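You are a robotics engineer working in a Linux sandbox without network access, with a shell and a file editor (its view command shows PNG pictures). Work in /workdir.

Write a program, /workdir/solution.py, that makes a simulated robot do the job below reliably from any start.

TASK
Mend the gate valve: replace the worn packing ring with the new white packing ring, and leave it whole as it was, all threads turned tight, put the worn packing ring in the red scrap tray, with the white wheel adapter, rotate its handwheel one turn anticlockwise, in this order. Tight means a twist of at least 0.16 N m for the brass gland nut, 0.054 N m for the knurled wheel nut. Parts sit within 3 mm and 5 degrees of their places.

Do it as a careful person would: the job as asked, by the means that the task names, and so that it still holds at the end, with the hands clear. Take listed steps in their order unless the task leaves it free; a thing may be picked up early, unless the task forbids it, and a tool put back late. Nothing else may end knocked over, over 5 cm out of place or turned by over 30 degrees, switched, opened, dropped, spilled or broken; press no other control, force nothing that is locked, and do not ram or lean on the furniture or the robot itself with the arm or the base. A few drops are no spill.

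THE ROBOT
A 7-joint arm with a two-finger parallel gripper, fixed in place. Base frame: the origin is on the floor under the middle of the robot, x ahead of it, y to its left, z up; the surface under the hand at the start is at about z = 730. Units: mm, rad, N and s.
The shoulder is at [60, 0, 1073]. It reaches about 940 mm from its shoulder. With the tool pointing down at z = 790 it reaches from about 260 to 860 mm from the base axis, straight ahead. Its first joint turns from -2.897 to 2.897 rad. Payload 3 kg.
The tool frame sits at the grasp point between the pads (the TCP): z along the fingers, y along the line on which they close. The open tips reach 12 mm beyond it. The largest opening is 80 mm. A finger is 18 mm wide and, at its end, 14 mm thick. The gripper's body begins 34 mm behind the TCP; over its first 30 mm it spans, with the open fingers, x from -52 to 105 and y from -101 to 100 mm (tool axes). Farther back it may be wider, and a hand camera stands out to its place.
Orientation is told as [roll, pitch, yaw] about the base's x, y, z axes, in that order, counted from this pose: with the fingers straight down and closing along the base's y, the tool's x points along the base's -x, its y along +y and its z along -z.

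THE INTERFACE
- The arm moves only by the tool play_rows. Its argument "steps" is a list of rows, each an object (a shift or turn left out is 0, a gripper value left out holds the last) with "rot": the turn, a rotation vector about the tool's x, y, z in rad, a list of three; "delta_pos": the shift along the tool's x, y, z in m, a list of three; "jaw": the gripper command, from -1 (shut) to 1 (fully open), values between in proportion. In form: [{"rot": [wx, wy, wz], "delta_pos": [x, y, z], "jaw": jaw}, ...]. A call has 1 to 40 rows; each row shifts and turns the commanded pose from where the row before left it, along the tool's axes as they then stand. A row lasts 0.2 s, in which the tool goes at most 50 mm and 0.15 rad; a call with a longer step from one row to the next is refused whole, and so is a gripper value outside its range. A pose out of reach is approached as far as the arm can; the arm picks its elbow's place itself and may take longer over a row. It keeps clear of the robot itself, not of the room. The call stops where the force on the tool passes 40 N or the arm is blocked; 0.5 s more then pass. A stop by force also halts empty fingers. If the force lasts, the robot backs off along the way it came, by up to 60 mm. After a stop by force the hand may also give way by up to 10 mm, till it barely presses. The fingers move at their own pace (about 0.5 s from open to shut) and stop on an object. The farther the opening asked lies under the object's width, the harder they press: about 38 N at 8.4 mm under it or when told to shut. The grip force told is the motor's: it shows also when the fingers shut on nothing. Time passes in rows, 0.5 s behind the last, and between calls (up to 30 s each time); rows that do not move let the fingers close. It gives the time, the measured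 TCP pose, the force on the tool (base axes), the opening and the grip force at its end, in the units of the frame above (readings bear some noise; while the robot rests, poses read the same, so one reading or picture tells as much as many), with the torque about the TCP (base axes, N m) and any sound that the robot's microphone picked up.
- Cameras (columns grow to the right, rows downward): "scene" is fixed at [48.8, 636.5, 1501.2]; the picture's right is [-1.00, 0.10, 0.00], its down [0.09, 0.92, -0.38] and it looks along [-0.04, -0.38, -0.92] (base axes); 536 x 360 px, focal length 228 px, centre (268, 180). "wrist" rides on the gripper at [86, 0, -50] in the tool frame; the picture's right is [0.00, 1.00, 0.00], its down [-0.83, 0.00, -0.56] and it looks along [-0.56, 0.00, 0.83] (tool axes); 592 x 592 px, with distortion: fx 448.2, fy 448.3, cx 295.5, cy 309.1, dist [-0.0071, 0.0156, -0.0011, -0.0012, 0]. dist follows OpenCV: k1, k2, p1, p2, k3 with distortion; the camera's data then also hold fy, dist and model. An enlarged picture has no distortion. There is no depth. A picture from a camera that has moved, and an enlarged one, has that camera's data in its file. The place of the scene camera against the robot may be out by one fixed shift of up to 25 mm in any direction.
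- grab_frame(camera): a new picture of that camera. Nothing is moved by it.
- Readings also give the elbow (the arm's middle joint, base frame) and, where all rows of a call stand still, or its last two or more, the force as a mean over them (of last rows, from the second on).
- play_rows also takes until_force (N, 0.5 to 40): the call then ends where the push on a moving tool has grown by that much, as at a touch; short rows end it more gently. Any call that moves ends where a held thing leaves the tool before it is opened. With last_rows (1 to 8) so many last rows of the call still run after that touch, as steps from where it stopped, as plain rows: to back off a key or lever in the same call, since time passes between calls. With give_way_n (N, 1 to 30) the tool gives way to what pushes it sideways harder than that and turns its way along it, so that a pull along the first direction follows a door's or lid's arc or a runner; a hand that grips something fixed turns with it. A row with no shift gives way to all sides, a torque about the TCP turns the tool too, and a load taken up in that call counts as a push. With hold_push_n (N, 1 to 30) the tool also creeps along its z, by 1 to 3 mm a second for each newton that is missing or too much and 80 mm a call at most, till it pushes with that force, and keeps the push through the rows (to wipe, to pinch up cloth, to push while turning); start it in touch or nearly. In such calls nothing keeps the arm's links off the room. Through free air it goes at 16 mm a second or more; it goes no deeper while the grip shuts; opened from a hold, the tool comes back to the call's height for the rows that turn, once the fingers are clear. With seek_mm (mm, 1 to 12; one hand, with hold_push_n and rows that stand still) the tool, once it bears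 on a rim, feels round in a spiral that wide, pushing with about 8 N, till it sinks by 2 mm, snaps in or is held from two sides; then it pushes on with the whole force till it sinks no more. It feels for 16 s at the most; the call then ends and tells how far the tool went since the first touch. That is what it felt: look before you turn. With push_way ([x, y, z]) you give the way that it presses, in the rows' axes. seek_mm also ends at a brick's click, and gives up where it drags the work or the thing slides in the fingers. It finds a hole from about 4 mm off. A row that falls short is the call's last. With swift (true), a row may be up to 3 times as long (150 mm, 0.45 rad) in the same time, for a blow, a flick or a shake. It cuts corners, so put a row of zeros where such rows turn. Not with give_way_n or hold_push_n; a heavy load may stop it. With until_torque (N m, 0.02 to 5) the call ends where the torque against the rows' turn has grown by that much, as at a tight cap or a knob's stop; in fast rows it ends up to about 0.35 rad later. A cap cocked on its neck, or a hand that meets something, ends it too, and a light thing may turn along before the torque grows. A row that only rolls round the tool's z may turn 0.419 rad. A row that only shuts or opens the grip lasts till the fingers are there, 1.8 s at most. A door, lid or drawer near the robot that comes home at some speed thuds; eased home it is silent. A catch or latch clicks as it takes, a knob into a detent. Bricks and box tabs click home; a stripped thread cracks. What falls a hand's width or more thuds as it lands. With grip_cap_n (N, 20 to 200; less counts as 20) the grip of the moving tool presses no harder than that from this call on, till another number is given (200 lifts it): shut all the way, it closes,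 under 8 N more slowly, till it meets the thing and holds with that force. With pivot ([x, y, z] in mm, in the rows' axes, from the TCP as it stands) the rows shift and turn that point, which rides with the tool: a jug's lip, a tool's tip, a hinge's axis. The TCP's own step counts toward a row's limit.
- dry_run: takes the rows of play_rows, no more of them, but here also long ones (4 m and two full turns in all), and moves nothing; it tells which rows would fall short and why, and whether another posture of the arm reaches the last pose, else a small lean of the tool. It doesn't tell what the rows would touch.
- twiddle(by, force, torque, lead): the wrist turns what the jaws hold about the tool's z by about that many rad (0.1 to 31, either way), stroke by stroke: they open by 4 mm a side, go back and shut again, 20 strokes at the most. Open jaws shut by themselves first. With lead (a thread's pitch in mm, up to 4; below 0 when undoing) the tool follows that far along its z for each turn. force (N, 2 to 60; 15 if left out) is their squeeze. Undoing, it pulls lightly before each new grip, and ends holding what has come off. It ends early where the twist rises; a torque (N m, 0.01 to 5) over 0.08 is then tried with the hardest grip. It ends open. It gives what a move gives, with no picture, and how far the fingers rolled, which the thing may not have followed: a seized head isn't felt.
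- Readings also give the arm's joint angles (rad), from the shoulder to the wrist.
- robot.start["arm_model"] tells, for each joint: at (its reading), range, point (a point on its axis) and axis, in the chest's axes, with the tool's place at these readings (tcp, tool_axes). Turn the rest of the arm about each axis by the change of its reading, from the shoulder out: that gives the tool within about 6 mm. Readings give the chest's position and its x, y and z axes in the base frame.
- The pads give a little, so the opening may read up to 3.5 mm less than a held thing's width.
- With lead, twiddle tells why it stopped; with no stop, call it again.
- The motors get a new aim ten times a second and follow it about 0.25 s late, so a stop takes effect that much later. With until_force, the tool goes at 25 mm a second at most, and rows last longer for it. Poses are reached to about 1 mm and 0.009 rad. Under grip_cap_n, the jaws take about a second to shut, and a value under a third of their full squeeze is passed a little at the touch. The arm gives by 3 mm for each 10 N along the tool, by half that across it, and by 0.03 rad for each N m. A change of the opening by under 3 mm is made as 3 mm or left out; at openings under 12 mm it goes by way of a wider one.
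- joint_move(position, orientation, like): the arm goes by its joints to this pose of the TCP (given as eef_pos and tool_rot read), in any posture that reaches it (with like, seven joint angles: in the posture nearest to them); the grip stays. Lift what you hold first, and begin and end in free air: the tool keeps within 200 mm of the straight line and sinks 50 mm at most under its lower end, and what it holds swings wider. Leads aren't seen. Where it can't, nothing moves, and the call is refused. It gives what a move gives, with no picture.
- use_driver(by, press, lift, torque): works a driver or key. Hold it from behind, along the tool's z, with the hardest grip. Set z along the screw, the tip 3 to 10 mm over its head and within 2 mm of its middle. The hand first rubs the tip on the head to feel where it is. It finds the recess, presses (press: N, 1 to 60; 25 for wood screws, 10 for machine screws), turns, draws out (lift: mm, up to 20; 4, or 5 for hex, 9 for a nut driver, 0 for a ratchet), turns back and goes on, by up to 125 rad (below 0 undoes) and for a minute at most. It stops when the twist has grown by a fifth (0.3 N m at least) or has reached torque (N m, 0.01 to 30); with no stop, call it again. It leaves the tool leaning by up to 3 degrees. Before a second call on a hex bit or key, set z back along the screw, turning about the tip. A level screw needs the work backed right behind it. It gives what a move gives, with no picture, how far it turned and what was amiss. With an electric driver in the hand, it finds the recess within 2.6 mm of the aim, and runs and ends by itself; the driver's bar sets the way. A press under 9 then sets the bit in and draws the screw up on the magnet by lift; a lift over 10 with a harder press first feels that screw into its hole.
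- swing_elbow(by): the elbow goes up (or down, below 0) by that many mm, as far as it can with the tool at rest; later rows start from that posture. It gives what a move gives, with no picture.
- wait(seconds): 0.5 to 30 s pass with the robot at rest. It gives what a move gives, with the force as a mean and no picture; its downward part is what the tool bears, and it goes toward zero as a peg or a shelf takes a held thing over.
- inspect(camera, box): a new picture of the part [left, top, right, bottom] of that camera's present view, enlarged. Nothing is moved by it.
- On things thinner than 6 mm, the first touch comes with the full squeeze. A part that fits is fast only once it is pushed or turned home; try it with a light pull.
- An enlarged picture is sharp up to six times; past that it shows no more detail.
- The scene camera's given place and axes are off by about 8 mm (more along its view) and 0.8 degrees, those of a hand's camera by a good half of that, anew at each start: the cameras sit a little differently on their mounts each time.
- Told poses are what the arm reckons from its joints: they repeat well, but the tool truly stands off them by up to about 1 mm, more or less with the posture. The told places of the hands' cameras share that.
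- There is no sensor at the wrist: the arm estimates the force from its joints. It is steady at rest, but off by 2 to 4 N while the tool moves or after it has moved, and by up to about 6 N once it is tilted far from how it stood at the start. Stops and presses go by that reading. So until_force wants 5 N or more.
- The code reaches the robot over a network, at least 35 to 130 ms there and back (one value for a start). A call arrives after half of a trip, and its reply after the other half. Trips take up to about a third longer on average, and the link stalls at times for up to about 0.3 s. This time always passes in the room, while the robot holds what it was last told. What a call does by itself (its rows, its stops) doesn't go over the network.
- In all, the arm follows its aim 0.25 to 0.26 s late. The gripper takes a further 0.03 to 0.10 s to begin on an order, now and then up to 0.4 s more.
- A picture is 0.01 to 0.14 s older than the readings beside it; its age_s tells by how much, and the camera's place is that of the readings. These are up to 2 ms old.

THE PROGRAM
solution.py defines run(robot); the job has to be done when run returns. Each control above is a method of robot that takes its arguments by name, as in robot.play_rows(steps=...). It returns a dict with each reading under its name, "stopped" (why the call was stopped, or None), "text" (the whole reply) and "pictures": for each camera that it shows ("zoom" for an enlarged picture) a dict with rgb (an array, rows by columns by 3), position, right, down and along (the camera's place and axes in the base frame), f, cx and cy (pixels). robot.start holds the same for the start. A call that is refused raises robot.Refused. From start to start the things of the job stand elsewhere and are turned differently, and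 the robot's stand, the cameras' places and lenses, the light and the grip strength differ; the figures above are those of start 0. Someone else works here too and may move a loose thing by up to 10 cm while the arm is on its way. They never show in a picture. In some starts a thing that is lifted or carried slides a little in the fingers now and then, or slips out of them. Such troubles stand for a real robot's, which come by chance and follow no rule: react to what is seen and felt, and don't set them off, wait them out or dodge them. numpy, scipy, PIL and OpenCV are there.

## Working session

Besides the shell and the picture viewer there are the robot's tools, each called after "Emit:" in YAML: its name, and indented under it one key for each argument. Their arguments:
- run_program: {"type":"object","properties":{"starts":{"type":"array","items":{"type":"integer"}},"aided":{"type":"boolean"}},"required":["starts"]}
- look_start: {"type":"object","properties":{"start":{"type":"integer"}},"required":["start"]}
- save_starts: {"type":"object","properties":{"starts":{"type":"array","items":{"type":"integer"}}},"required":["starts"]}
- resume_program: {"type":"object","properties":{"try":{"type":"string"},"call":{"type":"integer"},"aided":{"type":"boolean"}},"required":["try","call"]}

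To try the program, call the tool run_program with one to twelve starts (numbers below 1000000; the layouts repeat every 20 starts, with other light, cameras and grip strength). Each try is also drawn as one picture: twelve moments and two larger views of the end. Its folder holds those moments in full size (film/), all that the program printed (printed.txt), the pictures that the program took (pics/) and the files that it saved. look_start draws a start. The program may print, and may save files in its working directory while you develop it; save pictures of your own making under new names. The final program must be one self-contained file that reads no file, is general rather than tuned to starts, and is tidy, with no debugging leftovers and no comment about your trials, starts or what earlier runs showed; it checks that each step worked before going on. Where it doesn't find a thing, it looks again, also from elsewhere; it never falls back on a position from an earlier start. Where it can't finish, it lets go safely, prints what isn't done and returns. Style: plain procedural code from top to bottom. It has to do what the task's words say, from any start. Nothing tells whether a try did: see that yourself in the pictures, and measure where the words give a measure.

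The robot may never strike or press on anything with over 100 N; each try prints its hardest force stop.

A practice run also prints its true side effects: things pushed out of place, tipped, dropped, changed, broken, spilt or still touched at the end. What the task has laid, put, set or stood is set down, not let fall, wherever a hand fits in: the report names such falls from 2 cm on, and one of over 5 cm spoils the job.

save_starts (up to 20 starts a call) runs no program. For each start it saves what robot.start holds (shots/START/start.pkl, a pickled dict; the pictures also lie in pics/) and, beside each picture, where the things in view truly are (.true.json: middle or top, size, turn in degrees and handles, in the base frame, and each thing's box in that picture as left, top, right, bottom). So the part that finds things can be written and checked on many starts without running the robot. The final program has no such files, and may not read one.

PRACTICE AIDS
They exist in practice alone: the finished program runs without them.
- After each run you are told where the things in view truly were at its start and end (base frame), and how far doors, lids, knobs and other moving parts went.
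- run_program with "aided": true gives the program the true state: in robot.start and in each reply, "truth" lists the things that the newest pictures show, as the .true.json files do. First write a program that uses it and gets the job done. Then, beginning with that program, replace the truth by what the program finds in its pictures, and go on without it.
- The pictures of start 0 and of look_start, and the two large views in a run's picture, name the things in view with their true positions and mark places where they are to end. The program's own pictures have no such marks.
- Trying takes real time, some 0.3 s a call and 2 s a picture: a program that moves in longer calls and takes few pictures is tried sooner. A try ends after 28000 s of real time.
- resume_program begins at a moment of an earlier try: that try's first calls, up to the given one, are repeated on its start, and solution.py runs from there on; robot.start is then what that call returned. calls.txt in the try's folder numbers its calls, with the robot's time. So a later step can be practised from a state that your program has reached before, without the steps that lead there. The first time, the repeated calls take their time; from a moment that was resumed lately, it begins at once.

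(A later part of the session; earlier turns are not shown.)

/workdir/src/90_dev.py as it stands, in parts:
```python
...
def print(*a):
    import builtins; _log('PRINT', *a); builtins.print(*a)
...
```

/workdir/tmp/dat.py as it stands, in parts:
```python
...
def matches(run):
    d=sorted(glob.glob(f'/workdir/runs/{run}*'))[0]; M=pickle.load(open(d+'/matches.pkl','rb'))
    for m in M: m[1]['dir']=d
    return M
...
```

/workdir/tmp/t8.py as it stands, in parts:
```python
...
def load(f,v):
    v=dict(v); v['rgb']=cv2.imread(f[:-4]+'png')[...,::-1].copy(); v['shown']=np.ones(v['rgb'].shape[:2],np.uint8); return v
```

```bash
cd /workdir; for s in 88 81 97; do echo == $s; grep -a -E "^\[[0-9]+\] (grip|PRINT place|STEP (near|again)|set_down)" runs/052_start$s/log.txt | cut -c1-130 | awk '{k=$0; sub(/^\[[0-9]+\] /,"",k); if(k!=p)print; p=k}' | sed -n '3,26p'; done; python3 - <<'E'
import pickle
M=pickle.load(open('/workdir/runs/052_start81/matches.pkl','rb')); p=None
for m in M:
    for x in m[1]['truth']:
        if 'leaflet' in x['name'] and (x['centre'],x['yaw'])!=p: p=(x['centre'],x['yaw']); print(m[1]['call'],m[0],p,m[1]['tcp'].round())
E
```

```text
== 88
[167] STEP near t 194.2 [ 0.4  0.6  0.2  1.7 -0.1  0.9  0.1]
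[167] grip [613.9  366.95 743.81] wrist 0.01 lean 0.00 roll 0.00 open 69 room 25.5
[185] PRINT place handwheel [621. 466. 731.] [287. 287. 287. 283. 283. 279. 279. 279. 304. 300. 276. 272. 272. 272. 268.]
[185] set_down [620.98 466.31 730.51] -1.3048649642495125 65
[203] STEP again t 232.1 [ 0.5  0.8  0.2  1.4 -0.2  1.   0. ]
[203] grip [572.13 417.34 743.81] wrist 1.15 lean 0.00 roll 0.00 open 69 room 9.8
[210] grip [621.36 467.3  743.81] wrist 0.10 lean 0.00 roll 0.00 open 69 room -12.7
[214] grip [621.72 466.84 743.81] wrist 0.09 lean 0.00 roll 0.00 open 69 room -12.7
[218] grip [621.66 466.76 743.81] wrist 0.10 lean 0.00 roll 0.00 open 69 room -12.7
[222] grip [621.68 466.81 743.81] wrist 0.10 lean 0.00 roll 0.00 open 69 room -12.7
[226] grip [621.7  466.82 743.81] wrist 0.10 lean 0.00 roll 0.00 open 69 room -12.7
[230] grip [621.77 466.8  743.81] wrist 0.10 lean 0.00 roll 0.00 open 69 room -12.7
[234] grip [621.64 466.84 743.81] wrist 0.10 lean 0.00 roll 0.00 open 69 room -12.7
[238] grip [621.64 466.85 743.81] wrist 0.10 lean 0.00 roll 0.00 open 69 room -12.7
[242] grip [621.64 466.84 743.81] wrist 0.10 lean 0.00 roll 0.00 open 69 room -12.7
[246] STEP near t 271.0 [ 0.5  0.8  0.3  1.4 -0.2  1.   0. ]
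[246] grip [244.2  366.18 747.51] wrist -0.26 lean 0.00 roll 0.00 open 37 room 31.7
[264] PRINT place wheel nut [517. 589. 731.] [287. 287. 287. 283. 283. 279. 279. 279. 304. 300. 276. 272. 272. 272. 268.]
[264] set_down [517.42 589.1  730.51] -2.7192353121926836 32.7
[282] STEP again t 311.4 [ 0.6  0.8  0.4  1.3 -0.3  1.1  0.3]
[282] grip [468.49 539.46 747.51] wrist 1.83 lean 0.30 roll 0.00 open 37 room 11.4
[290] grip [516.56 589.4  747.51] wrist -0.26 lean 0.00 roll 0.00 open 37 room -9.0
[295] grip [517.16 588.97 747.51] wrist -0.26 lean 0.00 roll 0.00 open 37 room -9.0
[299] grip [516.91 588.97 747.51] wrist -0.26 lean 0.00 roll 0.00 open 37 room -9.0
== 81
[184] STEP near t 212.5 [-0.4 -0.2 -0.3  2.8 -0.1  0.5  0.1]
[184] grip [ 359.41 -210.54  743.56] wrist 0.01 lean 0.00 roll 0.00 open 69 room 27.0
[202] PRINT place handwheel [700. -39. 730.] [256. 255. 250. 250. 245. 240. 240. 235. 235. 235. 230. 225. 225. 300. 999.]
[202] set_down [699.91 -38.99 730.26] -2.0901474878454893 65
[226] STEP again t 257.7 [ 0.   0.5 -0.1  1.8  0.1  0.9 -0.1]
[226] grip [630.36 -39.62 743.56] wrist 0.08 lean 0.00 roll 0.00 open 69 room -12.7
[233] grip [698.52 -39.54 746.55] wrist 3.21 lean 0.60 roll 0.00 open 69 room -14.3
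[234] grip [697.03 -44.05 746.5 ] wrist 1.13 lean -0.55 roll -0.00 open 69 room -5.3
[238] grip [700.3  -40.53 746.55] wrist 3.22 lean 0.60 roll 0.00 open 69 room -14.8
[239] grip [697.78 -44.79 746.5 ] wrist 1.13 lean -0.55 roll 0.00 open 69 room -5.1
[243] grip [698.33 -38.85 746.55] wrist 3.22 lean 0.60 roll -0.00 open 69 room -14.9
[244] grip [696.24 -43.67 746.5 ] wrist 1.12 lean -0.55 roll 0.00 open 69 room -5.3
[248] grip [700.03 -39.04 746.55] wrist -0.98 lean 0.60 roll 0.00 open 69 room -14.9
[249] grip [697.74 -43.11 746.5 ] wrist 1.12 lean -0.55 roll 0.00 open 69 room -6.0
[263] grip [700.03 -39.04 746.55] wrist -0.98 lean 0.60 roll 0.00 open 69 room -14.9
[267] grip [700.27 -39.42 746.55] wrist 3.21 lean 0.60 roll 0.00 open 69 room -14.8
[272] grip [701.04 -39.55 746.55] wrist 3.22 lean 0.60 roll 0.00 open 69 room -14.4
[277] grip [700.87 -39.7  746.55] wrist 3.21 lean 0.60 roll -0.00 open 69 room -14.5
[281] grip [700.88 -39.77 746.55] wrist 3.22 lean 0.60 roll 0.00 open 69 room -14.5
[285] grip [700.88 -39.71 746.55] wrist 3.22 lean 0.60 roll 0.00 open 69 room -14.5
[289] grip [700.9  -39.77 746.55] wrist 3.21 lean 0.60 roll 0.00 open 69 room -14.4
[293] STEP near t 345.8 [-0.4  0.5  0.4  1.9 -0.3  0.8 -3.1]
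[293] grip [330.18 240.23 747.26] wrist -0.52 lean 0.00 roll 0.00 open 37 room 29.2
[309] PRINT place wheel nut [638.  81. 730.] [256. 255. 250. 250. 245. 240. 240. 235. 235. 235. 230. 225. 225. 300. 999.]
== 97
[169] STEP near t 199.1 [ 0.3  0.5  0.5  2.  -0.3  0.8  0.2]
[169] grip [503.42 426.03 743.65] wrist -0.00 lean 0.00 roll 0.00 open 69 room 41.5
[187] PRINT place handwheel [573. 418. 730.] [255. 251. 251. 251. 251. 251. 251. 251. 251. 251. 251. 251. 251. 251. 251.]
[187] set_down [572.85 418.5  730.35] -1.306132539944775 65
[204] STEP again t 237.8 [ 0.3  0.6  0.4  1.8 -0.3  0.9  0.1]
[204] grip [523.62 369.17 743.65] wrist 3.26 lean 0.00 roll 0.00 open 69 room 17.2
[212] grip [572.7  418.07 745.78] wrist 0.11 lean -0.30 roll -0.00 open 69 room 14.7
[216] grip [572.69 418.52 745.78] wrist 0.11 lean -0.30 roll 0.00 open 69 room 14.9
[236] set_down [453.45 126.55 730.35] 1.862920088753325 65
[259] STEP near t 303.7 [ 0.5 -0.1 -0.2  2.8  0.4  0.3 -0.8]
[259] grip [213.51 327.02 747.35] wrist -0.26 lean 0.00 roll 0.00 open 37 room 29.3
[277] PRINT place wheel nut [575. 421. 730.] [255. 251. 251. 251. 251. 251. 251. 251. 251. 251. 251. 251. 251. 251. 251.]
[277] set_down [574.97 420.62 730.35] -2.7483856942109655 32.7
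[291] STEP again t 342.1 [ 0.4  0.6  0.3  1.8 -0.2  0.9  0. ]
[291] grip [525.8  371.09 747.35] wrist -0.52 lean 0.00 roll 0.00 open 37 room 18.7
[298] grip [574.34 419.84 747.35] wrist 0.00 lean -0.30 roll -0.00 open 37 room 2.5
[303] grip [574.81 420.69 747.35] wrist -0.00 lean -0.55 roll 0.00 open 37 room 29.2
[325] grip [574.66 420.35 747.35] wrist 0.00 lean -0.55 roll -0.00 open 37 room 29.7
[344] grip [591.62 432.18 745.78] wrist 0.00 lean -0.30 roll 0.00 open 37 room -11.6
[349] grip [592.14 432.72 745.78] wrist -0.00 lean -0.30 roll 0.00 open 37 room -11.8
[349] grip [596.02 435.88 746.59] wrist 0.00 lean -0.55 roll 0.00 open 38 room -3.7
[357] grip [595.51 435.86 747.35] wrist -0.00 lean -0.55 roll 0.00 open 37 room -2.8
[376] grip [512.01 450.71 745.78] wrist 0.00 lean -0.30 roll 0.00 open 37 room 23.3
[381] grip [512.36 451.63 745.78] wrist 0.00 lean -0.30 roll 0.00 open 37 room 23.2
3 crown ([787.0, 172.0, 863.0], -98.0) [ 431.  150. 1060.]
209 wheel ([809.0, 178.0, 863.0], -92.0) [698. -40. 775.]
215 wheel ([810.0, 179.0, 863.0], -92.0) [701. -39. 775.]
229 wheel ([819.0, 182.0, 863.0], -89.0) [632. -40. 902.]
```

```bash
cd /workdir && cat src/10_head.py && cat tmp/build.py && cat tmp/x_leaf.py && wc -l src/*.py
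```

```text
"""Repacks a gate valve, scraps the worn ring and opens the valve by one turn.

Units are mm, rad and N; places are in the robot's base frame. Things are found
by matching their edges in the pictures of the wrist camera.
"""
from itertools import product
from types import SimpleNamespace

import cv2
import numpy as np
from scipy.optimize import least_squares
from scipy.spatial.transform import Rotation

TAU = 2 * np.pi
UP = np.array([0.0, 0.0, 1.0])
FINGERS_DOWN = np.diag([-1.0, 1.0, -1.0])

BENCH = 730.0           # rough height of the bench top
STEM_TIP = 140.0        # heights over the bench top
TRAVEL = 172.0
OVERVIEW = 310.0
GATE = 60.0             # a load keeps this far from the middle of the pipe
FINGER_TIP = 12.0       # along the tool from the TCP
PALM = -34.0
WRIST = (88.0, 207.0)   # from the wrist joint to the TCP, across and along the tool
ARM_LENGTH = 703.0      # the wrist joint keeps within this of the shoulder
WRIST_RANGE = (-1.8, 3.35)   # the hand's yaw against the bearing of the arm
GIVE = 0.3              # the arm yields by so many mm for each N along the tool
NO_ROOM = -7.0          # a reckoned gap round the hand at which it is sure to touch
LEAN_BACK = 0.25        # unknown things, such as a leaflet, recede so much for each mm of height
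SURE = 0.5              # least score of a match
PLAY = 0.19             # the adapter's free turn on the handwheel, either way
FIN_GRIPS = ((0, 13.7, (0, 10, -10, 20, -20)), (TAU / 4, 67.6, (0,)))   # twist, width, shifts along the fin
TURN_TOLERANCE = 0.05
TRIES = 8


class Mishap(Exception):
    """A step went wrong and has to be tried again."""


class Lost(Mishap):
    """A search of the whole bench was in vain."""


def spin(angle):
    return Rotation.from_euler("z", angle).as_matrix()


def heading(axes):
    """The yaw of a thing (z up) or of the hand (z down), whichever way it leans."""
    up = np.sign(axes[2, 2])
    return np.arctan2(up * axes[1, 0] - axes[0, 1], up * axes[0, 0] + axes[1, 1])


def level(thing):
    """A thing's axes without their tilt."""
    return spin(heading(thing.axes))


def tilt(axes):
    return np.arccos(np.clip(axes[2, 2], -1, 1))


def wrap(angle, period=TAU):
    return (angle + period / 2) % period - period / 2


def apart(a, b):
    """Distance over the ground."""
    return np.linalg.norm(np.asarray(a)[..., :2] - np.asarray(b)[..., :2], axis=-1)


def box(low, high):
    return np.array(list(product(*zip(low, high))), float)

import sys,glob,base64,zlib,pickle,argparse
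p=argparse.ArgumentParser(); p.add_argument('--final',action='store_true'); p.add_argument('--stop',type=int); p.add_argument('--state'); p.add_argument('--extra'); p.add_argument('--patch'); a=p.parse_args()
s=''.join(open(f).read() for f in sorted(glob.glob('/workdir/src/[1-8]*.py')))
if not a.final:
    st=''
    if a.state:
        run,k=a.state.split(':'); f=glob.glob(f'/workdir/runs/{run}*/state_{int(k):02d}.z')[0]; b=open(f,'rb').read(); st=base64.b64encode(b).decode(); print(f,'resume at call',pickle.loads(zlib.decompress(b))[0])
    s+=open('/workdir/src/90_dev.py').read()+f'\n_STOP={a.stop}\n_STATE={st!r}\n_EXTRA={"extra" if a.extra else None!r}\n'
    if a.extra: s+=open(a.extra).read()
    if a.patch: s+=open(a.patch).read()
open('/workdir/solution.py','w').write(s); compile(s,'solution.py','exec'); print(len(s.splitlines()),'lines')

def extra(job):
    global pick_out
    steps = plan(job)
    if job.reading['time'] > 100:
        open_to(job, 80); travel(job, np.array([330., 470., 1060.]), hand(bearing(job, job.at)))
        find_valve(job); calibrate(job); find_plate(job)
        real = pick_out
        job.new.at = np.array([187., 753., 752.]); job.adapter.at = np.array([550., 490., 800.]); job.adapter.radius = 60
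        pick_out = lambda job, thing, *a: True if thing is not job.tray else real(job, thing, *a)
        survey(job); pick_out = real; job.adapter.radius = 36; job.new.mounted = True
        job.adapter.at = np.array([560., 500., 790.]); job.adapter.home = (np.array([597., 516., job.bench]), np.radians(27))
        print(carry_out(job, *steps[-1]))
        return
    for s in steps[:3]:
        carry_out(job, *s)
    def near(job, t, gap, skew):
        fetch(job, t); rise(job)
        q = (job.walls - job.valve) @ job.plate.axes
        ok = (q[:, 1] > 150) & (q[:, 1] < 420) & (abs(q[:, 0]) < 150)
        front = [q[ok & (abs(q[:, 0] - a) < 8), 1].min(initial=999) for a in range(-140, 141, 20)]
        cands = [job.valve + job.plate.axes @ [a, f - gap, 0] for a, f in zip(range(-140, 141, 20), front) if f < 330]
        others = [o for o in loose_things(job) if o is not t]
        to = max(cands, key=lambda p: min(apart(p, o.at) - o.radius for o in others) - 5 * max(0, apart(p, job.shoulder) - 750))
        to = over(job, to, 0); print('place', t.name, to.round(), np.round(front))
        set_down(job, to, heading(job.plate.axes) + TAU / 4 + skew - heading(job.aim_axes) + heading(t.axes), t.width + 16)
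        t.at = t.at - 70 * job.plate.axes[:, 1]
    def again(job, t):
        fetch(job, t); park(job)
    for t, gap, skew in ((job.wheel, 45, 0), (job.nut, 42, 0), (job.wheel, 85, 0.4)):
        print(carry_out(job, 'near', near, t, gap, skew), carry_out(job, 'again', again, t))
   76 src/10_head.py
  408 src/20_vision.py
  260 src/30_arm.py
  403 src/40_look.py
  453 src/50_job.py
   90 src/90_dev.py
 1690 total
```

```bash
cd /workdir && cat src/50_job.py
```

```text
# ---------------------------------------------------------------- handling

def close_in(job, to, thing):
    """Lowers the open hand over a thing to the place for gripping it."""
    settle(job)
    if feel_down(job, to[2], pace=4):
        if job.at[2] > to[2] + 2:
            raise Mishap(f"the hand met something on its way to the {thing.name}")
        go(job, job.at + UP * 2.0)
    settle(job)


def fetch(job, thing):
    """Picks a thing up from the bench, looking again just before the grip."""
    for _ in range(4):
        pose = bench_grip(job, thing)
        offset, turn = (pose.at - thing.at) @ thing.axes, level(thing).T @ pose.axes
        hover(job, pose.at, heading(pose.axes))
        open_to(job, pose.opening)
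        if sight_on_bench(job, thing, thing.at, thing.axes, (8, 8, 4), turn=thing.swivel):
            if abs(wrap(heading(level(thing) @ turn) - heading(pose.axes))) > 0.3:
                continue
            if pose.room < NO_ROOM:
                raise Mishap(f"there is no room for the hand at the {thing.name}")
            at = thing.at + thing.axes @ offset
            travel(job, over(job, at, max(thing.at[2] - job.bench + 22, 42)), level(thing) @ turn)
            if sight_on_bench(job, thing, thing.at, thing.axes, (3, 3, 3)):
                at += (thing.at + thing.axes @ offset - at) * [0.5, 0.5, 1]
                go(job, np.r_[at[:2], job.aim[2]], level(thing) @ turn)
                thing.shunned += (heading(pose.axes),)
                close_in(job, at, thing)
                grip(job, thing)
                thing.shunned = ()
                thing.home = thing.home or (over(job, thing.at, 0), heading(thing.axes))
                return rise(job)
        if thing.down:
            break
        search(job, thing)
    raise Mishap(f"the {thing.name} does not stay where it is seen")


def present(job, top, yaw):
    """Holds the thing upright with the middle of its top at a place; tells whether it is seen to be so."""
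    thing = job.held
    for looked in range(4):
        if looked and not sight_in_hand(job):
            break
        axes = thing.axes if tilt(thing.axes) > 0.035 else level(thing)
        if looked and thing not in (job.wheel, job.adapter):
            yaw = heading(thing.axes)
        elif looked:
            yaw += TAU / 6 * round(wrap(heading(thing.axes) - yaw) / (TAU / 6))
        turn = spin(yaw) @ axes.T
        turn = stretch(job, top + turn @ (job.at - thing.at), turn @ job.aim_axes) @ turn
        to = top + turn @ (job.at - thing.at)
        small = np.linalg.norm(to - job.at) < 1.5 and Rotation.from_matrix(turn).magnitude() < 0.04
        travel(job, to, turn @ job.aim_axes)
        settle(job)
        if looked and small:
            return True
    return False


def set_down(job, place, yaw, opening):
    """Stands the held thing on the surface at place, by touch, and lets go."""
    thing = job.held
    present(job, place + UP * (thing.height + 32), yaw)
    standing = job.aim[2] - 32
    if feel_down(job, standing + 6 + thing.radius * tilt(thing.axes), pace=5):
        raise Mishap(f"the hand met something while setting the {thing.name} down")
    feel_down(job, standing - 2.5, pace=0.7, force=6)
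    open_to(job, opening)
    thing.at, thing.axes = np.r_[thing.at[:2], place[2] + thing.height], level(thing)
    thing.mounted = False
    rise(job)


def find_room(job, lean):
    """Takes the held thing to a patch of bench that is seen to be bare, with room for a hand at this lean."""
    thing, elbow_room = job.held, job.elbow_room.copy()
    for _ in range(TRIES):
        place, yaw = parking_place(job, thing, lean, elbow_room)
        travel(job, over(job, place, TRAVEL + 40), hand(yaw, max(0, np.arcsin(job.aim_axes[2, 0]))))
        view = look(job)
        rim = circle(thing.radius + 4 + 12 * thing.down, 0, 24)[:, :3]
        hide(view, thing.at + np.vstack([rim, rim - UP * thing.height]) @ thing.axes.T)
        patch = job.cells[apart(job.cells, place) < thing.radius + 26]
        taken = patch[sample(view, view["shown"] & ~coloured(view, "wood"), patch) > 0]
        if len(taken) < 3:
            job.elbow_room = elbow_room
            return place
        elbow_room[apart(job.cells, taken.mean(0)) < 70] = 0
    raise Mishap(f"there is no room to set the {thing.name} down")


def park(job):
    thing = job.held
    place = find_room(job, np.arcsin(job.aim_axes[:, 0] @ thing.axes[:, 2]))
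    set_down(job, place, heading(thing.axes), thing.width + 16)


def tip_over(job, form):
    """Takes a fallen part with the hand leaning one way, and sets it down with the hand leaning the other way."""
    fetch(job, form)
    place = find_room(job, form.tip)
    yaw = heading(job.aim_axes)
    go(job, job.aim, hand(yaw, form.tip))
    go(job, over(job, place, 60), pace=25)
    feel_down(job, job.bench + 15 + 67 * max(0, form.tip - 0.9), pace=2, force=6)
    open_to(job, form.width + 16)
    rise(job)
    go(job, job.aim, hand(yaw))


def search(job, thing):
    """Finds a thing that is not where it was thought to be, and stands it up if it has fallen over."""
    for _ in range(TRIES):
        form = spot(job, thing)
        if form is thing:
            return
        if bench_grip(job, form).room < 5:
            form = as_lump(form)
        try:
            tip_over(job, form)
        finally:
            thing.at = form.at
    raise Mishap(f"the {thing.name} does not stand up")


def reach_for(job, part, wrist=0.0):
    """Puts the open fingers round a part on the stem."""
    lean = part.lean if part.at[2] < job.bench + part.seat + 4 else 0.0
    hold = 8.3 if lean else part.hold + part.shy
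    at = np.r_[job.valve[:2], part.at[2] + hold]
    yaw = yaws_for(job, at, part, wrist)[0]
    open_to(job, part.width + 20)
    travel(job, over(job, at, max(STEM_TIP + 25, at[2] - job.bench + 15)), hand(yaw, lean))
    go(job, at + UP * 15, pace=10)
    close_in(job, at, part)


def unscrew(job, nut):
    """Undoes a nut by half turns till it follows a light pull, and keeps hold of it."""
    reach_for(job, nut, wrist=-0.8)
    for _ in range(10):
        grip(job, nut)
        swing(job, np.pi, climb=nut.lead / 2, pace=0.35)
        before = job.at[2]
        go(job, job.aim + UP * 3.5)
        if job.at[2] > before + 2.2:
            return
        go(job, job.aim - UP * 3.5)
        open_to(job, nut.width + 13)
        swing(job, -np.pi, pace=0.4)
        settle(job)
    raise Mishap(f"the {nut.name} has not come off its thread")


def leave_behind(job, ring, z):
    """If the ring under the held part has come up with it, lets both down again for a higher grip."""
    part = job.held
    if part.shy < 2 and not sight(job, ring, over(job, job.valve, ring.seat), np.eye(3), (1.5, 1.5, 3)):
        feel_down(job, z, pace=2)
        open_to(job, part.width + 16)
        part.shy += 0.8
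        raise Mishap(f"the {ring.name} came up with the {part.name}")


def lift_off(job, part):
    """Takes a part that has been sighted on the stem."""
    if part.lead:
        unscrew(job, part)
    else:
        reach_for(job, part)
        grip(job, part)
    free = STEM_TIP + 6 + part.height + job.at[2] - part.at[2]
    low = job.aim[2]
    go(job, over(job, job.aim, max(free, low - job.bench + 20)), pace=4)
    if part is job.collar and job.worn.mounted:
        leave_behind(job, job.worn, low)
    part.mounted = False
    sight_in_hand(job)


def pick_up(job, thing):
    """Takes a thing from the stem or from the bench, wherever it is."""
    if thing.mounted and sight_on_stem(job, thing):
        return lift_off(job, thing)
    if thing.mounted:
        search(job, thing)
    fetch(job, thing)


def press(job, force, **options):
    """Pushes along the fingers with a steady force and eases off again; returns what is heard."""
    note(job, job.robot.play_rows(steps=[{}] * 8, hold_push_n=force, **options), own_motion=True)
    heard = job.reading.get("heard") or ""
    check_hold(job)
    if "passed its limit" not in (job.reading["stopped"] or ""):
        job.aim = job.at + job.axes[:, 2] * GIVE * force
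        follow(job, [(job.at, job.aim_axes)])
    return heard


def thread_on(job, yaw):
    """Lowers the held part along the stem as far as it is to go, feeling for the way where it catches."""
    part = job.held
    clear = max(STEM_TIP, job.nut.seat * job.nut.mounted) + 4 + part.height
    for _ in range(3):
        if not present(job, over(job, job.valve, clear), yaw):
            raise Mishap(f"the {part.name} is not seen to sit still in the fingers")
        above = job.aim[2]
        goal = max(above - clear + part.seat + part.rest, job.bench + STEM_TIP + PALM + 3.5)
        if not feel_down(job, goal + 4, pace=2):
            feel_down(job, goal - 1.5 * (part.rest > 0), pace=0.8, force=7)
        for _ in range(3):
            if job.at[2] > goal + 3:
                press(job, 7, seek_mm=2.5)
        if job.at[2] < goal + 3:
            if part is not job.wheel or any("snap" in press(job, force) for force in (25, 30)):
                return
        go(job, np.r_[job.aim[:2], above], pace=4)
    raise Mishap(f"the {part.name} does not go onto the stem")


def tighten(job, part):
    for _ in range(4):
        reach_for(job, part)
        reading = job.robot.twiddle(by=21.0, force=part.pinch, lead=part.lead, torque=part.torque)
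        stop = note(job, reading, own_motion=True) or ""
        open_to(job, part.width + 20)
        rise(job)
        if not sight_on_stem(job, part):
            raise Mishap(f"the {part.name} is no longer seen on the stem")
        if "torque asked for" in stop:
            return
    raise Mishap(f"the {part.name} does not get tight")


def height_error(job, part):
    return part.at[2] - job.bench - part.seat


# ---------------------------------------------------------------- the steps of the job

def get_bearings(job):
    open_to(job, 80)
    find_valve(job)
    calibrate(job)
    if not sight_on_stem(job, job.crown):
        raise Mishap("the handwheel is not seen")
    job.shut = heading(job.crown.axes)
    find_plate(job)
    survey(job)


def take_off(job, part):
    if not (part.mounted and sight_on_stem(job, part)):
        return search(job, part)
    seen = heading(part.axes)
    lift_off(job, part)
    if part is job.wheel:
        job.square = seen + TAU / 6 * round(wrap(heading(part.axes) - seen) / (TAU / 6))
    park(job)


def put_on(job, part):
    if not (part.mounted and sight_on_stem(job, part)) or height_error(job, part) > part.rest + 1.5:
        pick_up(job, part)
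        yaw = bearing(job, job.valve) - heading(job.aim_axes) + heading(part.axes)
        if part is job.wheel:
            fits = within_range(job, job.valve, job.square - heading(part.axes) + heading(job.aim_axes))
            yaw = job.square if fits else job.square + np.pi
        thread_on(job, yaw)
        open_to(job, part.width + 16)
        part.mounted = True
        rise(job)
        if not sight_on_stem(job, part) or height_error(job, part) > part.rest + 1.5:
            raise Mishap(f"the {part.name} does not sit in its place")
    if part.lead:
        tighten(job, part)
        if height_error(job, part) > 1.2:
            lift_off(job, part)
            raise Mishap(f"the {part.name} jammed before it was home")


def sight_tray(job):
    tray = job.tray
    hover(job, within_reach(job, tray.at), bearing(job, tray.at), higher=60)
    return sight_on_bench(job, tray, tray.at, tray.axes, (12, 12, 4), turn=0.2)


def scrap(job, ring):
    tray = job.tray
    if not sight_tray(job):
        search(job, tray)
    fetch(job, ring)
    if not sight_tray(job):
        raise Mishap("the scrap tray is no longer where it was")
    floor = over(job, tray.at, 4)
    places = [floor + tray.axes @ [x, y, ring.height + ring.hold] for x, y in product((0, 18, -18), (0, 12, -12))]
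    pose = best_grip(job, ring, places, floor[2], obstacles(job, tray, job.walls), leans=(0,))
    yaw = heading(pose.axes) - heading(job.aim_axes) + heading(ring.axes)
    set_down(job, np.r_[pose.at[:2], floor[2]], yaw, ring.width + 10)
    if not (sight(job, ring, ring.at, ring.axes, (8, 8, 3)) and sight_tray(job)
            and (abs((ring.at - tray.at) @ tray.axes)[:2] < (46, 36)).all()):
        raise Mishap("the worn packing ring is not seen in the scrap tray")


def stroke(job, angle):
    """Drives the handwheel round with the seated adapter, and keeps count of its turn."""
    before = heading(job.axes)
    try:
        swing(job, angle)
    finally:
        went = wrap(heading(job.axes) - before - angle / 2) + angle / 2
        job.turned += went


def take_again(job, angle):
    """Lets go of the seated adapter and takes it again with the hand turned by angle."""
    adapter, z = job.held, job.aim[2]
    open_to(job, adapter.width + 20)
    adapter.mounted = True
    rise(job)
    swing(job, angle)
    close_in(job, np.r_[job.aim[:2], z], adapter)
    grip(job, adapter)
    adapter.mounted = False


def turn_missing(job):
    """What is left of the one turn, going by the count and by how the wheel's lobes are seen to stand."""
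    if not sight_on_stem(job, job.crown):
        raise Mishap("the handwheel is not seen")
    job.turned += wrap(heading(job.crown.axes) - job.shut - job.turned, TAU / 6)
    return TAU - job.turned


def put_back(job, thing):
    place, yaw = thing.home
    if not within_range(job, place, yaw - heading(thing.axes) + heading(job.aim_axes)):
        yaw += thing.symmetry
    set_down(job, place, yaw, thing.width + 20)


def is_home(job, thing):
    place, yaw = thing.home
    thing.axes = spin(yaw)
    hover(job, place, yaws_for(job, place, thing)[0])
    return sight_on_bench(job, thing, place + UP * thing.height, thing.axes, (12, 12, 4), turn=0.2)


def tidy_up(job, thing):
    if is_home(job, thing):
        return
    search(job, thing)
    fetch(job, thing)
    put_back(job, thing)
    if not is_home(job, thing):
        raise Mishap(f"the {thing.name} is not seen where it was put")


def turn_wheel(job, adapter):
    if adapter.mounted:
        pick_up(job, adapter)
        put_back(job, adapter)
    missing = turn_missing(job)
    if abs(missing) < TURN_TOLERANCE:
        return
    way = np.sign(missing)
    pick_up(job, adapter)
    yaw = bearing(job, job.valve) + np.mean(WRIST_RANGE) - way * 1.6 - heading(job.aim_axes) + heading(adapter.axes)
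    thread_on(job, yaw + wrap(heading(job.crown.axes) - yaw, TAU / 6))
    swing(job, way * PLAY)
    while abs(TAU - job.turned) > 2:
        stroke(job, way * min(abs(TAU - job.turned), np.pi))
        take_again(job, -way * np.pi)
    stroke(job, TAU - job.turned)
    swing(job, -way * PLAY)
    go(job, job.aim + UP * 32, pace=4)
    put_back(job, adapter)
    if abs(turn_missing(job)) > TURN_TOLERANCE:
        raise Mishap("the handwheel has not gone round by just one turn")


def recover(job):
    """Brings the hand up, empty; what it held is set down, at the last wherever it is."""
    for attempt in range(4):
        try:
            if job.held and attempt == 3:
                feel_down(job, job.bench, pace=4, force=6)
            if job.held is None or attempt == 3:
                open_to(job, min(80, job.reading["width"] + 12))
            if attempt == 2:
                unwind(job)
            rise(job)
            if job.held is job.adapter and attempt == 0:
                put_back(job, job.adapter)
            elif job.held:
                park(job)
            return
        except (Mishap, ValueError, job.robot.Refused) as mishap:
            print(f"While recovering: {mishap}.")


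def begin(robot):
    job = SimpleNamespace(robot=robot, held=None, valve=None, bench=BENCH, white=np.array([0.07, 0.08]),
                          turned=0.0, clutter=np.empty((0, 3)), **describe_things())
    note(job, robot.start, own_motion=True)
    job.shoulder = np.add(robot.start["chest position"], robot.start["arm_model"]["point"][0])
    job.lens = robot.start["pictures"]["wrist"]
    told_axes = picture_axes(job.lens)
    job.lens_axes = job.axes.T @ told_axes
    job.mount = np.r_[(job.lens["position"] - job.at) @ told_axes, 0, 0, 0]
    return job


def plan(job):
    steps = [("find the valve and the things", get_bearings)]
    steps += [(f"take the {part.name} off", take_off, part)
              for part in (job.nut, job.wheel, job.gland, job.collar, job.worn)]
    steps += [(f"put the {part.name} on", put_on, part)
              for part in (job.new, job.collar, job.gland, job.wheel, job.nut)]
    steps += [("put the worn packing ring in the scrap tray", scrap, job.worn),
              ("turn the handwheel", turn_wheel, job.adapter),
              ("put the wheel adapter back", tidy_up, job.adapter)]
    return steps


def carry_out(job, name, step, *things):
    tries = TRIES
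    while tries > 0:
        try:
            step(job, *things)
            return True
        except (Mishap, ValueError, job.robot.Refused) as mishap:
            print(f"Trouble with '{name}': {mishap}.")
            recover(job)
            tries -= 3 if isinstance(mishap, Lost) else 1
    return False


def run(robot):
    job = begin(robot)
    steps = plan(job)
    while steps and carry_out(job, *steps[0]):
        steps.pop(0)
    if steps:
        print("Not done: " + "; ".join(step[0] for step in steps) + ".")
    else:
        print("The job is done.")
```

```bash
cd /workdir && sed -i 's/^NO_ROOM = -7.0          #/NO_ROOM = -14.0         #/' src/10_head.py && grep -n NO_ROOM src/*.py && cat src/90_dev.py | head -100; ls shots | head -30; tail -n 30 runs/051_start102/calls.txt | head -5; sed -n 725,735p runs/051_start102/calls.txt
```

```text
src/10_head.py:29:NO_ROOM = -14.0         # a reckoned gap round the hand at which it is sure to touch
src/40_look.py:134:    if clearance(job.slopes, over(job, pose.at, TRAVEL), hand(heading(pose.axes)), 80) < NO_ROOM:
src/40_look.py:360:            merit = min(room, 18) - 100 * np.clip(3 - room, 0, 6) - 1000 * (room < NO_ROOM) - awkward
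src/50_job.py:24:            if pose.room < NO_ROOM:


# ================================================================ development wrapper
import pickle as _pk, time as _tm, traceback as _tb, base64 as _b64, zlib as _zl
np.set_printoptions(precision=2, suppress=True, linewidth=200)
_TR = []; _KEY = dict(nut='knurled', wheel='handwheel', crown='handwheel', gland='gland nut', collar='gland ring', worn='worn', new='white packing', adapter='adapter', tray='tray')
_T = {}; _L = []; _M = []; _C = [0]
def _log(*a):
    _L.append(f"[{_C[0]}] " + " ".join(str(x) for x in a))
class _Proxy:
    def __init__(s, r): s.r = r; s.Refused = r.Refused; s.start = r.start
    def __getattr__(s, n):
        f = getattr(s.r, n)
        def call(**k):
            _C[0] += 1; t = _tm.time(); r = f(**k); _T[n] = _T.get(n, 0) + _tm.time() - t
            if n in ('inspect', 'grab_frame'): _TR[:] = r.get('truth') or []
            if n in ('play_rows', 'twiddle', 'wait', 'swing_elbow', 'joint_move') and (r.get('stopped') or r.get('heard') or n in ('twiddle', 'swing_elbow', 'joint_move') or 'grip_cap_n' in k or 'hold_push_n' in k):
                _log('   ', n, {a: b for a, b in k.items() if a != 'steps'}, 't', r['time'], r['eef_pos'], r['tool_rot'], 'F', r['contact_force'], 'Tz', r['ft_torque'][2], 'w', r['width'], r.get('heard') or '', r.get('fingers rolled') or '', r.get('strokes') or '', np.round(r['joint angles'], 1) if n != 'play_rows' else '', 'stop:', (r['stopped'] or '')[:(60 if 'changed by' in (r['stopped'] or '') else 250)])
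            return r
        return call
_match, _look, _run, _carry = match, look, run, carry_out
_names = {}
def look(job, points=None):
    v = _look(job, points); v['call'] = _C[0]; v['tcp'] = job.at.copy(); v['truth'] = list(_TR); v['held'] = job.held.name if job.held else None
    return v
def match(view, outline, origin, span, axes=np.eye(3), grain=0.13):
    t = _tm.time(); r = _match(view, outline, origin, span, axes, grain); n = _names.get(id(outline), '?')
    e = np.degrees(Rotation.from_matrix(r[1]).as_euler('xyz'))
    _log('match', n, 'HELD' if view.get('held') else '', 'score %.2f' % r[2], r[0], 'd', r[0] - origin, 'rpy', e.round(1), 'span', np.array(span)[[0, 2, 3]], '%.1fs' % (_tm.time() - t), *[('TRUE', x['centre'][:2], x.get('foot_top_z'), x.get('yaw'), x.get('tilt')) for x in _TR if _KEY.get(n.split('/')[0], '?') in x['name'] and 'centre' in x], *[('STEM', x['now']) for x in _TR if 'now' in x and n in ('wheel', 'crown')])
    _M.append((n, {k: v for k, v in view.items() if k not in ('rgb', 'shown')}, np.array(origin), np.array(span), axes, r))
    return r
def _wrap(name):
    f = globals()[name]
    def g(job, *a, **k):
        _log(name, *[getattr(x, 'name', x if isinstance(x, (float, int, np.ndarray)) and np.size(x) < 4 else '') for x in a])
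        r = f(job, *a, **k)
        if name == 'solve_mount': _L.pop(); _log('mount', job.mount[:3], job.mount[3:] * 100, job.nut.at, 'err %.2f' % r)
        if name == 'how_it_lies': _log('LIES', r and _names.get(id(r.outline)))
        if name == 'turn_missing': _log('missing deg', np.degrees(r))
        if name == 'map_bench': _pk.dump((job.cells, job.elbow_room, job.walls, obstacles(job, job.plate, job.slopes)), open('map.pkl', 'wb'))
        return r
    globals()[name] = g
for _n in ('fetch', 'park', 'search', 'thread_on', 'tighten', 'lift_off', 'set_down', 'solve_mount', 'map_bench', 'recover', 'survey', 'unscrew', 'stroke', 'put_back', 'turn_missing', 'tip_over', 'how_it_lies', 'unwind'):
    _wrap(_n)
_bg = best_grip
def best_grip(job, thing, places, floor, points, leans):
    t = _tm.time(); r = _bg(job, thing, places, floor, points, leans)
    _log('grip', r.at, 'wrist %.2f lean %.2f roll %.2f open %.0f room %.1f' % (wrist_turn(job, r.at, heading(r.axes)), np.arcsin(r.axes[2, 0]), r.axes[2, 1], r.opening, r.room))
    return r
_pp = parking_place
def parking_place(job, thing, lean, room):
    t = _tm.time(); r = _pp(job, thing, lean, room)
    _log('place', r[0], ((r[0] - job.valve) @ job.plate.axes)[:2], 'r %.0f wrist %.2f lean %.2f %.1fs' % (apart(r[0], job.shoulder), wrist_turn(job, *r), lean, _tm.time() - t))
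    return r
_rc = recover
def recover(job):
    _log('joints', np.round(job.reading['joint angles'], 2), job.at, job.reading['tool_rot'], job.reading['text'][-200:].replace('\n', ' ') if 'short' in job.reading['text'] else ''); _rc(job)
def print(*a):
    import builtins; _log('PRINT', *a); builtins.print(*a)
def carry_out(job, name, step, *things):
    _log('STEP', name, 't', job.reading['time'], np.round(job.reading['joint angles'], 1))
    state = {k: v for k, v in vars(job).items() if k not in ('robot', 'reading')}
    state['lens'] = dict(job.lens, rgb=np.zeros_like(job.lens['rgb']))
    open('state_%02d.z' % _C[1], 'wb').write(_zl.compress(_pk.dumps((_C[0], _C[1], state)))); _C[1] += 1
    if _STOP is not None and _C[1] > _STOP: raise SystemError('dev stop')
    return _carry(job, name, step, *things)
def run(robot):
    _L.clear(); _M.clear(); _C[:] = [0, 0]; robot = _Proxy(robot); t = _tm.time()
    try:
        if _STATE:
            _C[0], _C[1], state = _pk.loads(_zl.decompress(_b64.b64decode(_STATE)))
            fresh = describe_things()
            for k, v in fresh.items():
                vars(state[k]).update({a: b for a, b in vars(v).items() if a not in ('at', 'axes', 'mounted', 'home') or a not in vars(state[k])})
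            job = SimpleNamespace(robot=robot, **state); job.reading = dict(robot.start); _C[0] += 1
            aim = job.aim, job.aim_axes; note(job, robot.r.wait(seconds=0.5)); job.aim, job.aim_axes = aim
        else:
            job = begin(robot)
        for k, v in vars(job).items():
            if isinstance(v, SimpleNamespace):
                v.outline = v.outline.copy(); _names[id(v.outline)] = k
                for i, f in enumerate(v.fallen): _names[id(f.outline)] = k + '/' + ('lean' if f.leans[0] == 0 else 'side' if f.symmetry >= np.pi else 'down')
        if _EXTRA: return globals()[_EXTRA](job)
        steps = plan(job)[_C[1]:]
        while steps and carry_out(job, *steps[0]): steps.pop(0)
        print('DONE' if not steps else 'NOT DONE ' + steps[0][0], 'sim', job.reading['time'], 'calls', _C[0], 'real %.0f' % (_tm.time() - t))
    except SystemError: pass
    except Exception: print(_tb.format_exc()[-900:])
    finally:
        _log({k: round(v) for k, v in _T.items()}); open('log.txt', 'w').write('\n'.join(_L) + '\n'); _pk.dump(_M, open('matches.pkl', 'wb'))
0
1
10
11
12
13
14
15
16
17
18
19
2
3
4
5
6
7
8
9
1485 2469.7 s inspect
1486 2471.6 s inspect
1487 2473.5 s inspect
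1488 2475.3 s inspect
1489 2477.8 s inspect
725 1050.2 s play_rows
726 1051.4 s play_rows
727 1056.9 s play_rows
728 1058.3 s wait
729 1059.3 s play_rows
730 1063.7 s play_rows
731 1063.8 s inspect
732 1066.2 s play_rows
733 1066.3 s inspect
734 1068.3 s play_rows
735 1069.6 s play_rows
```

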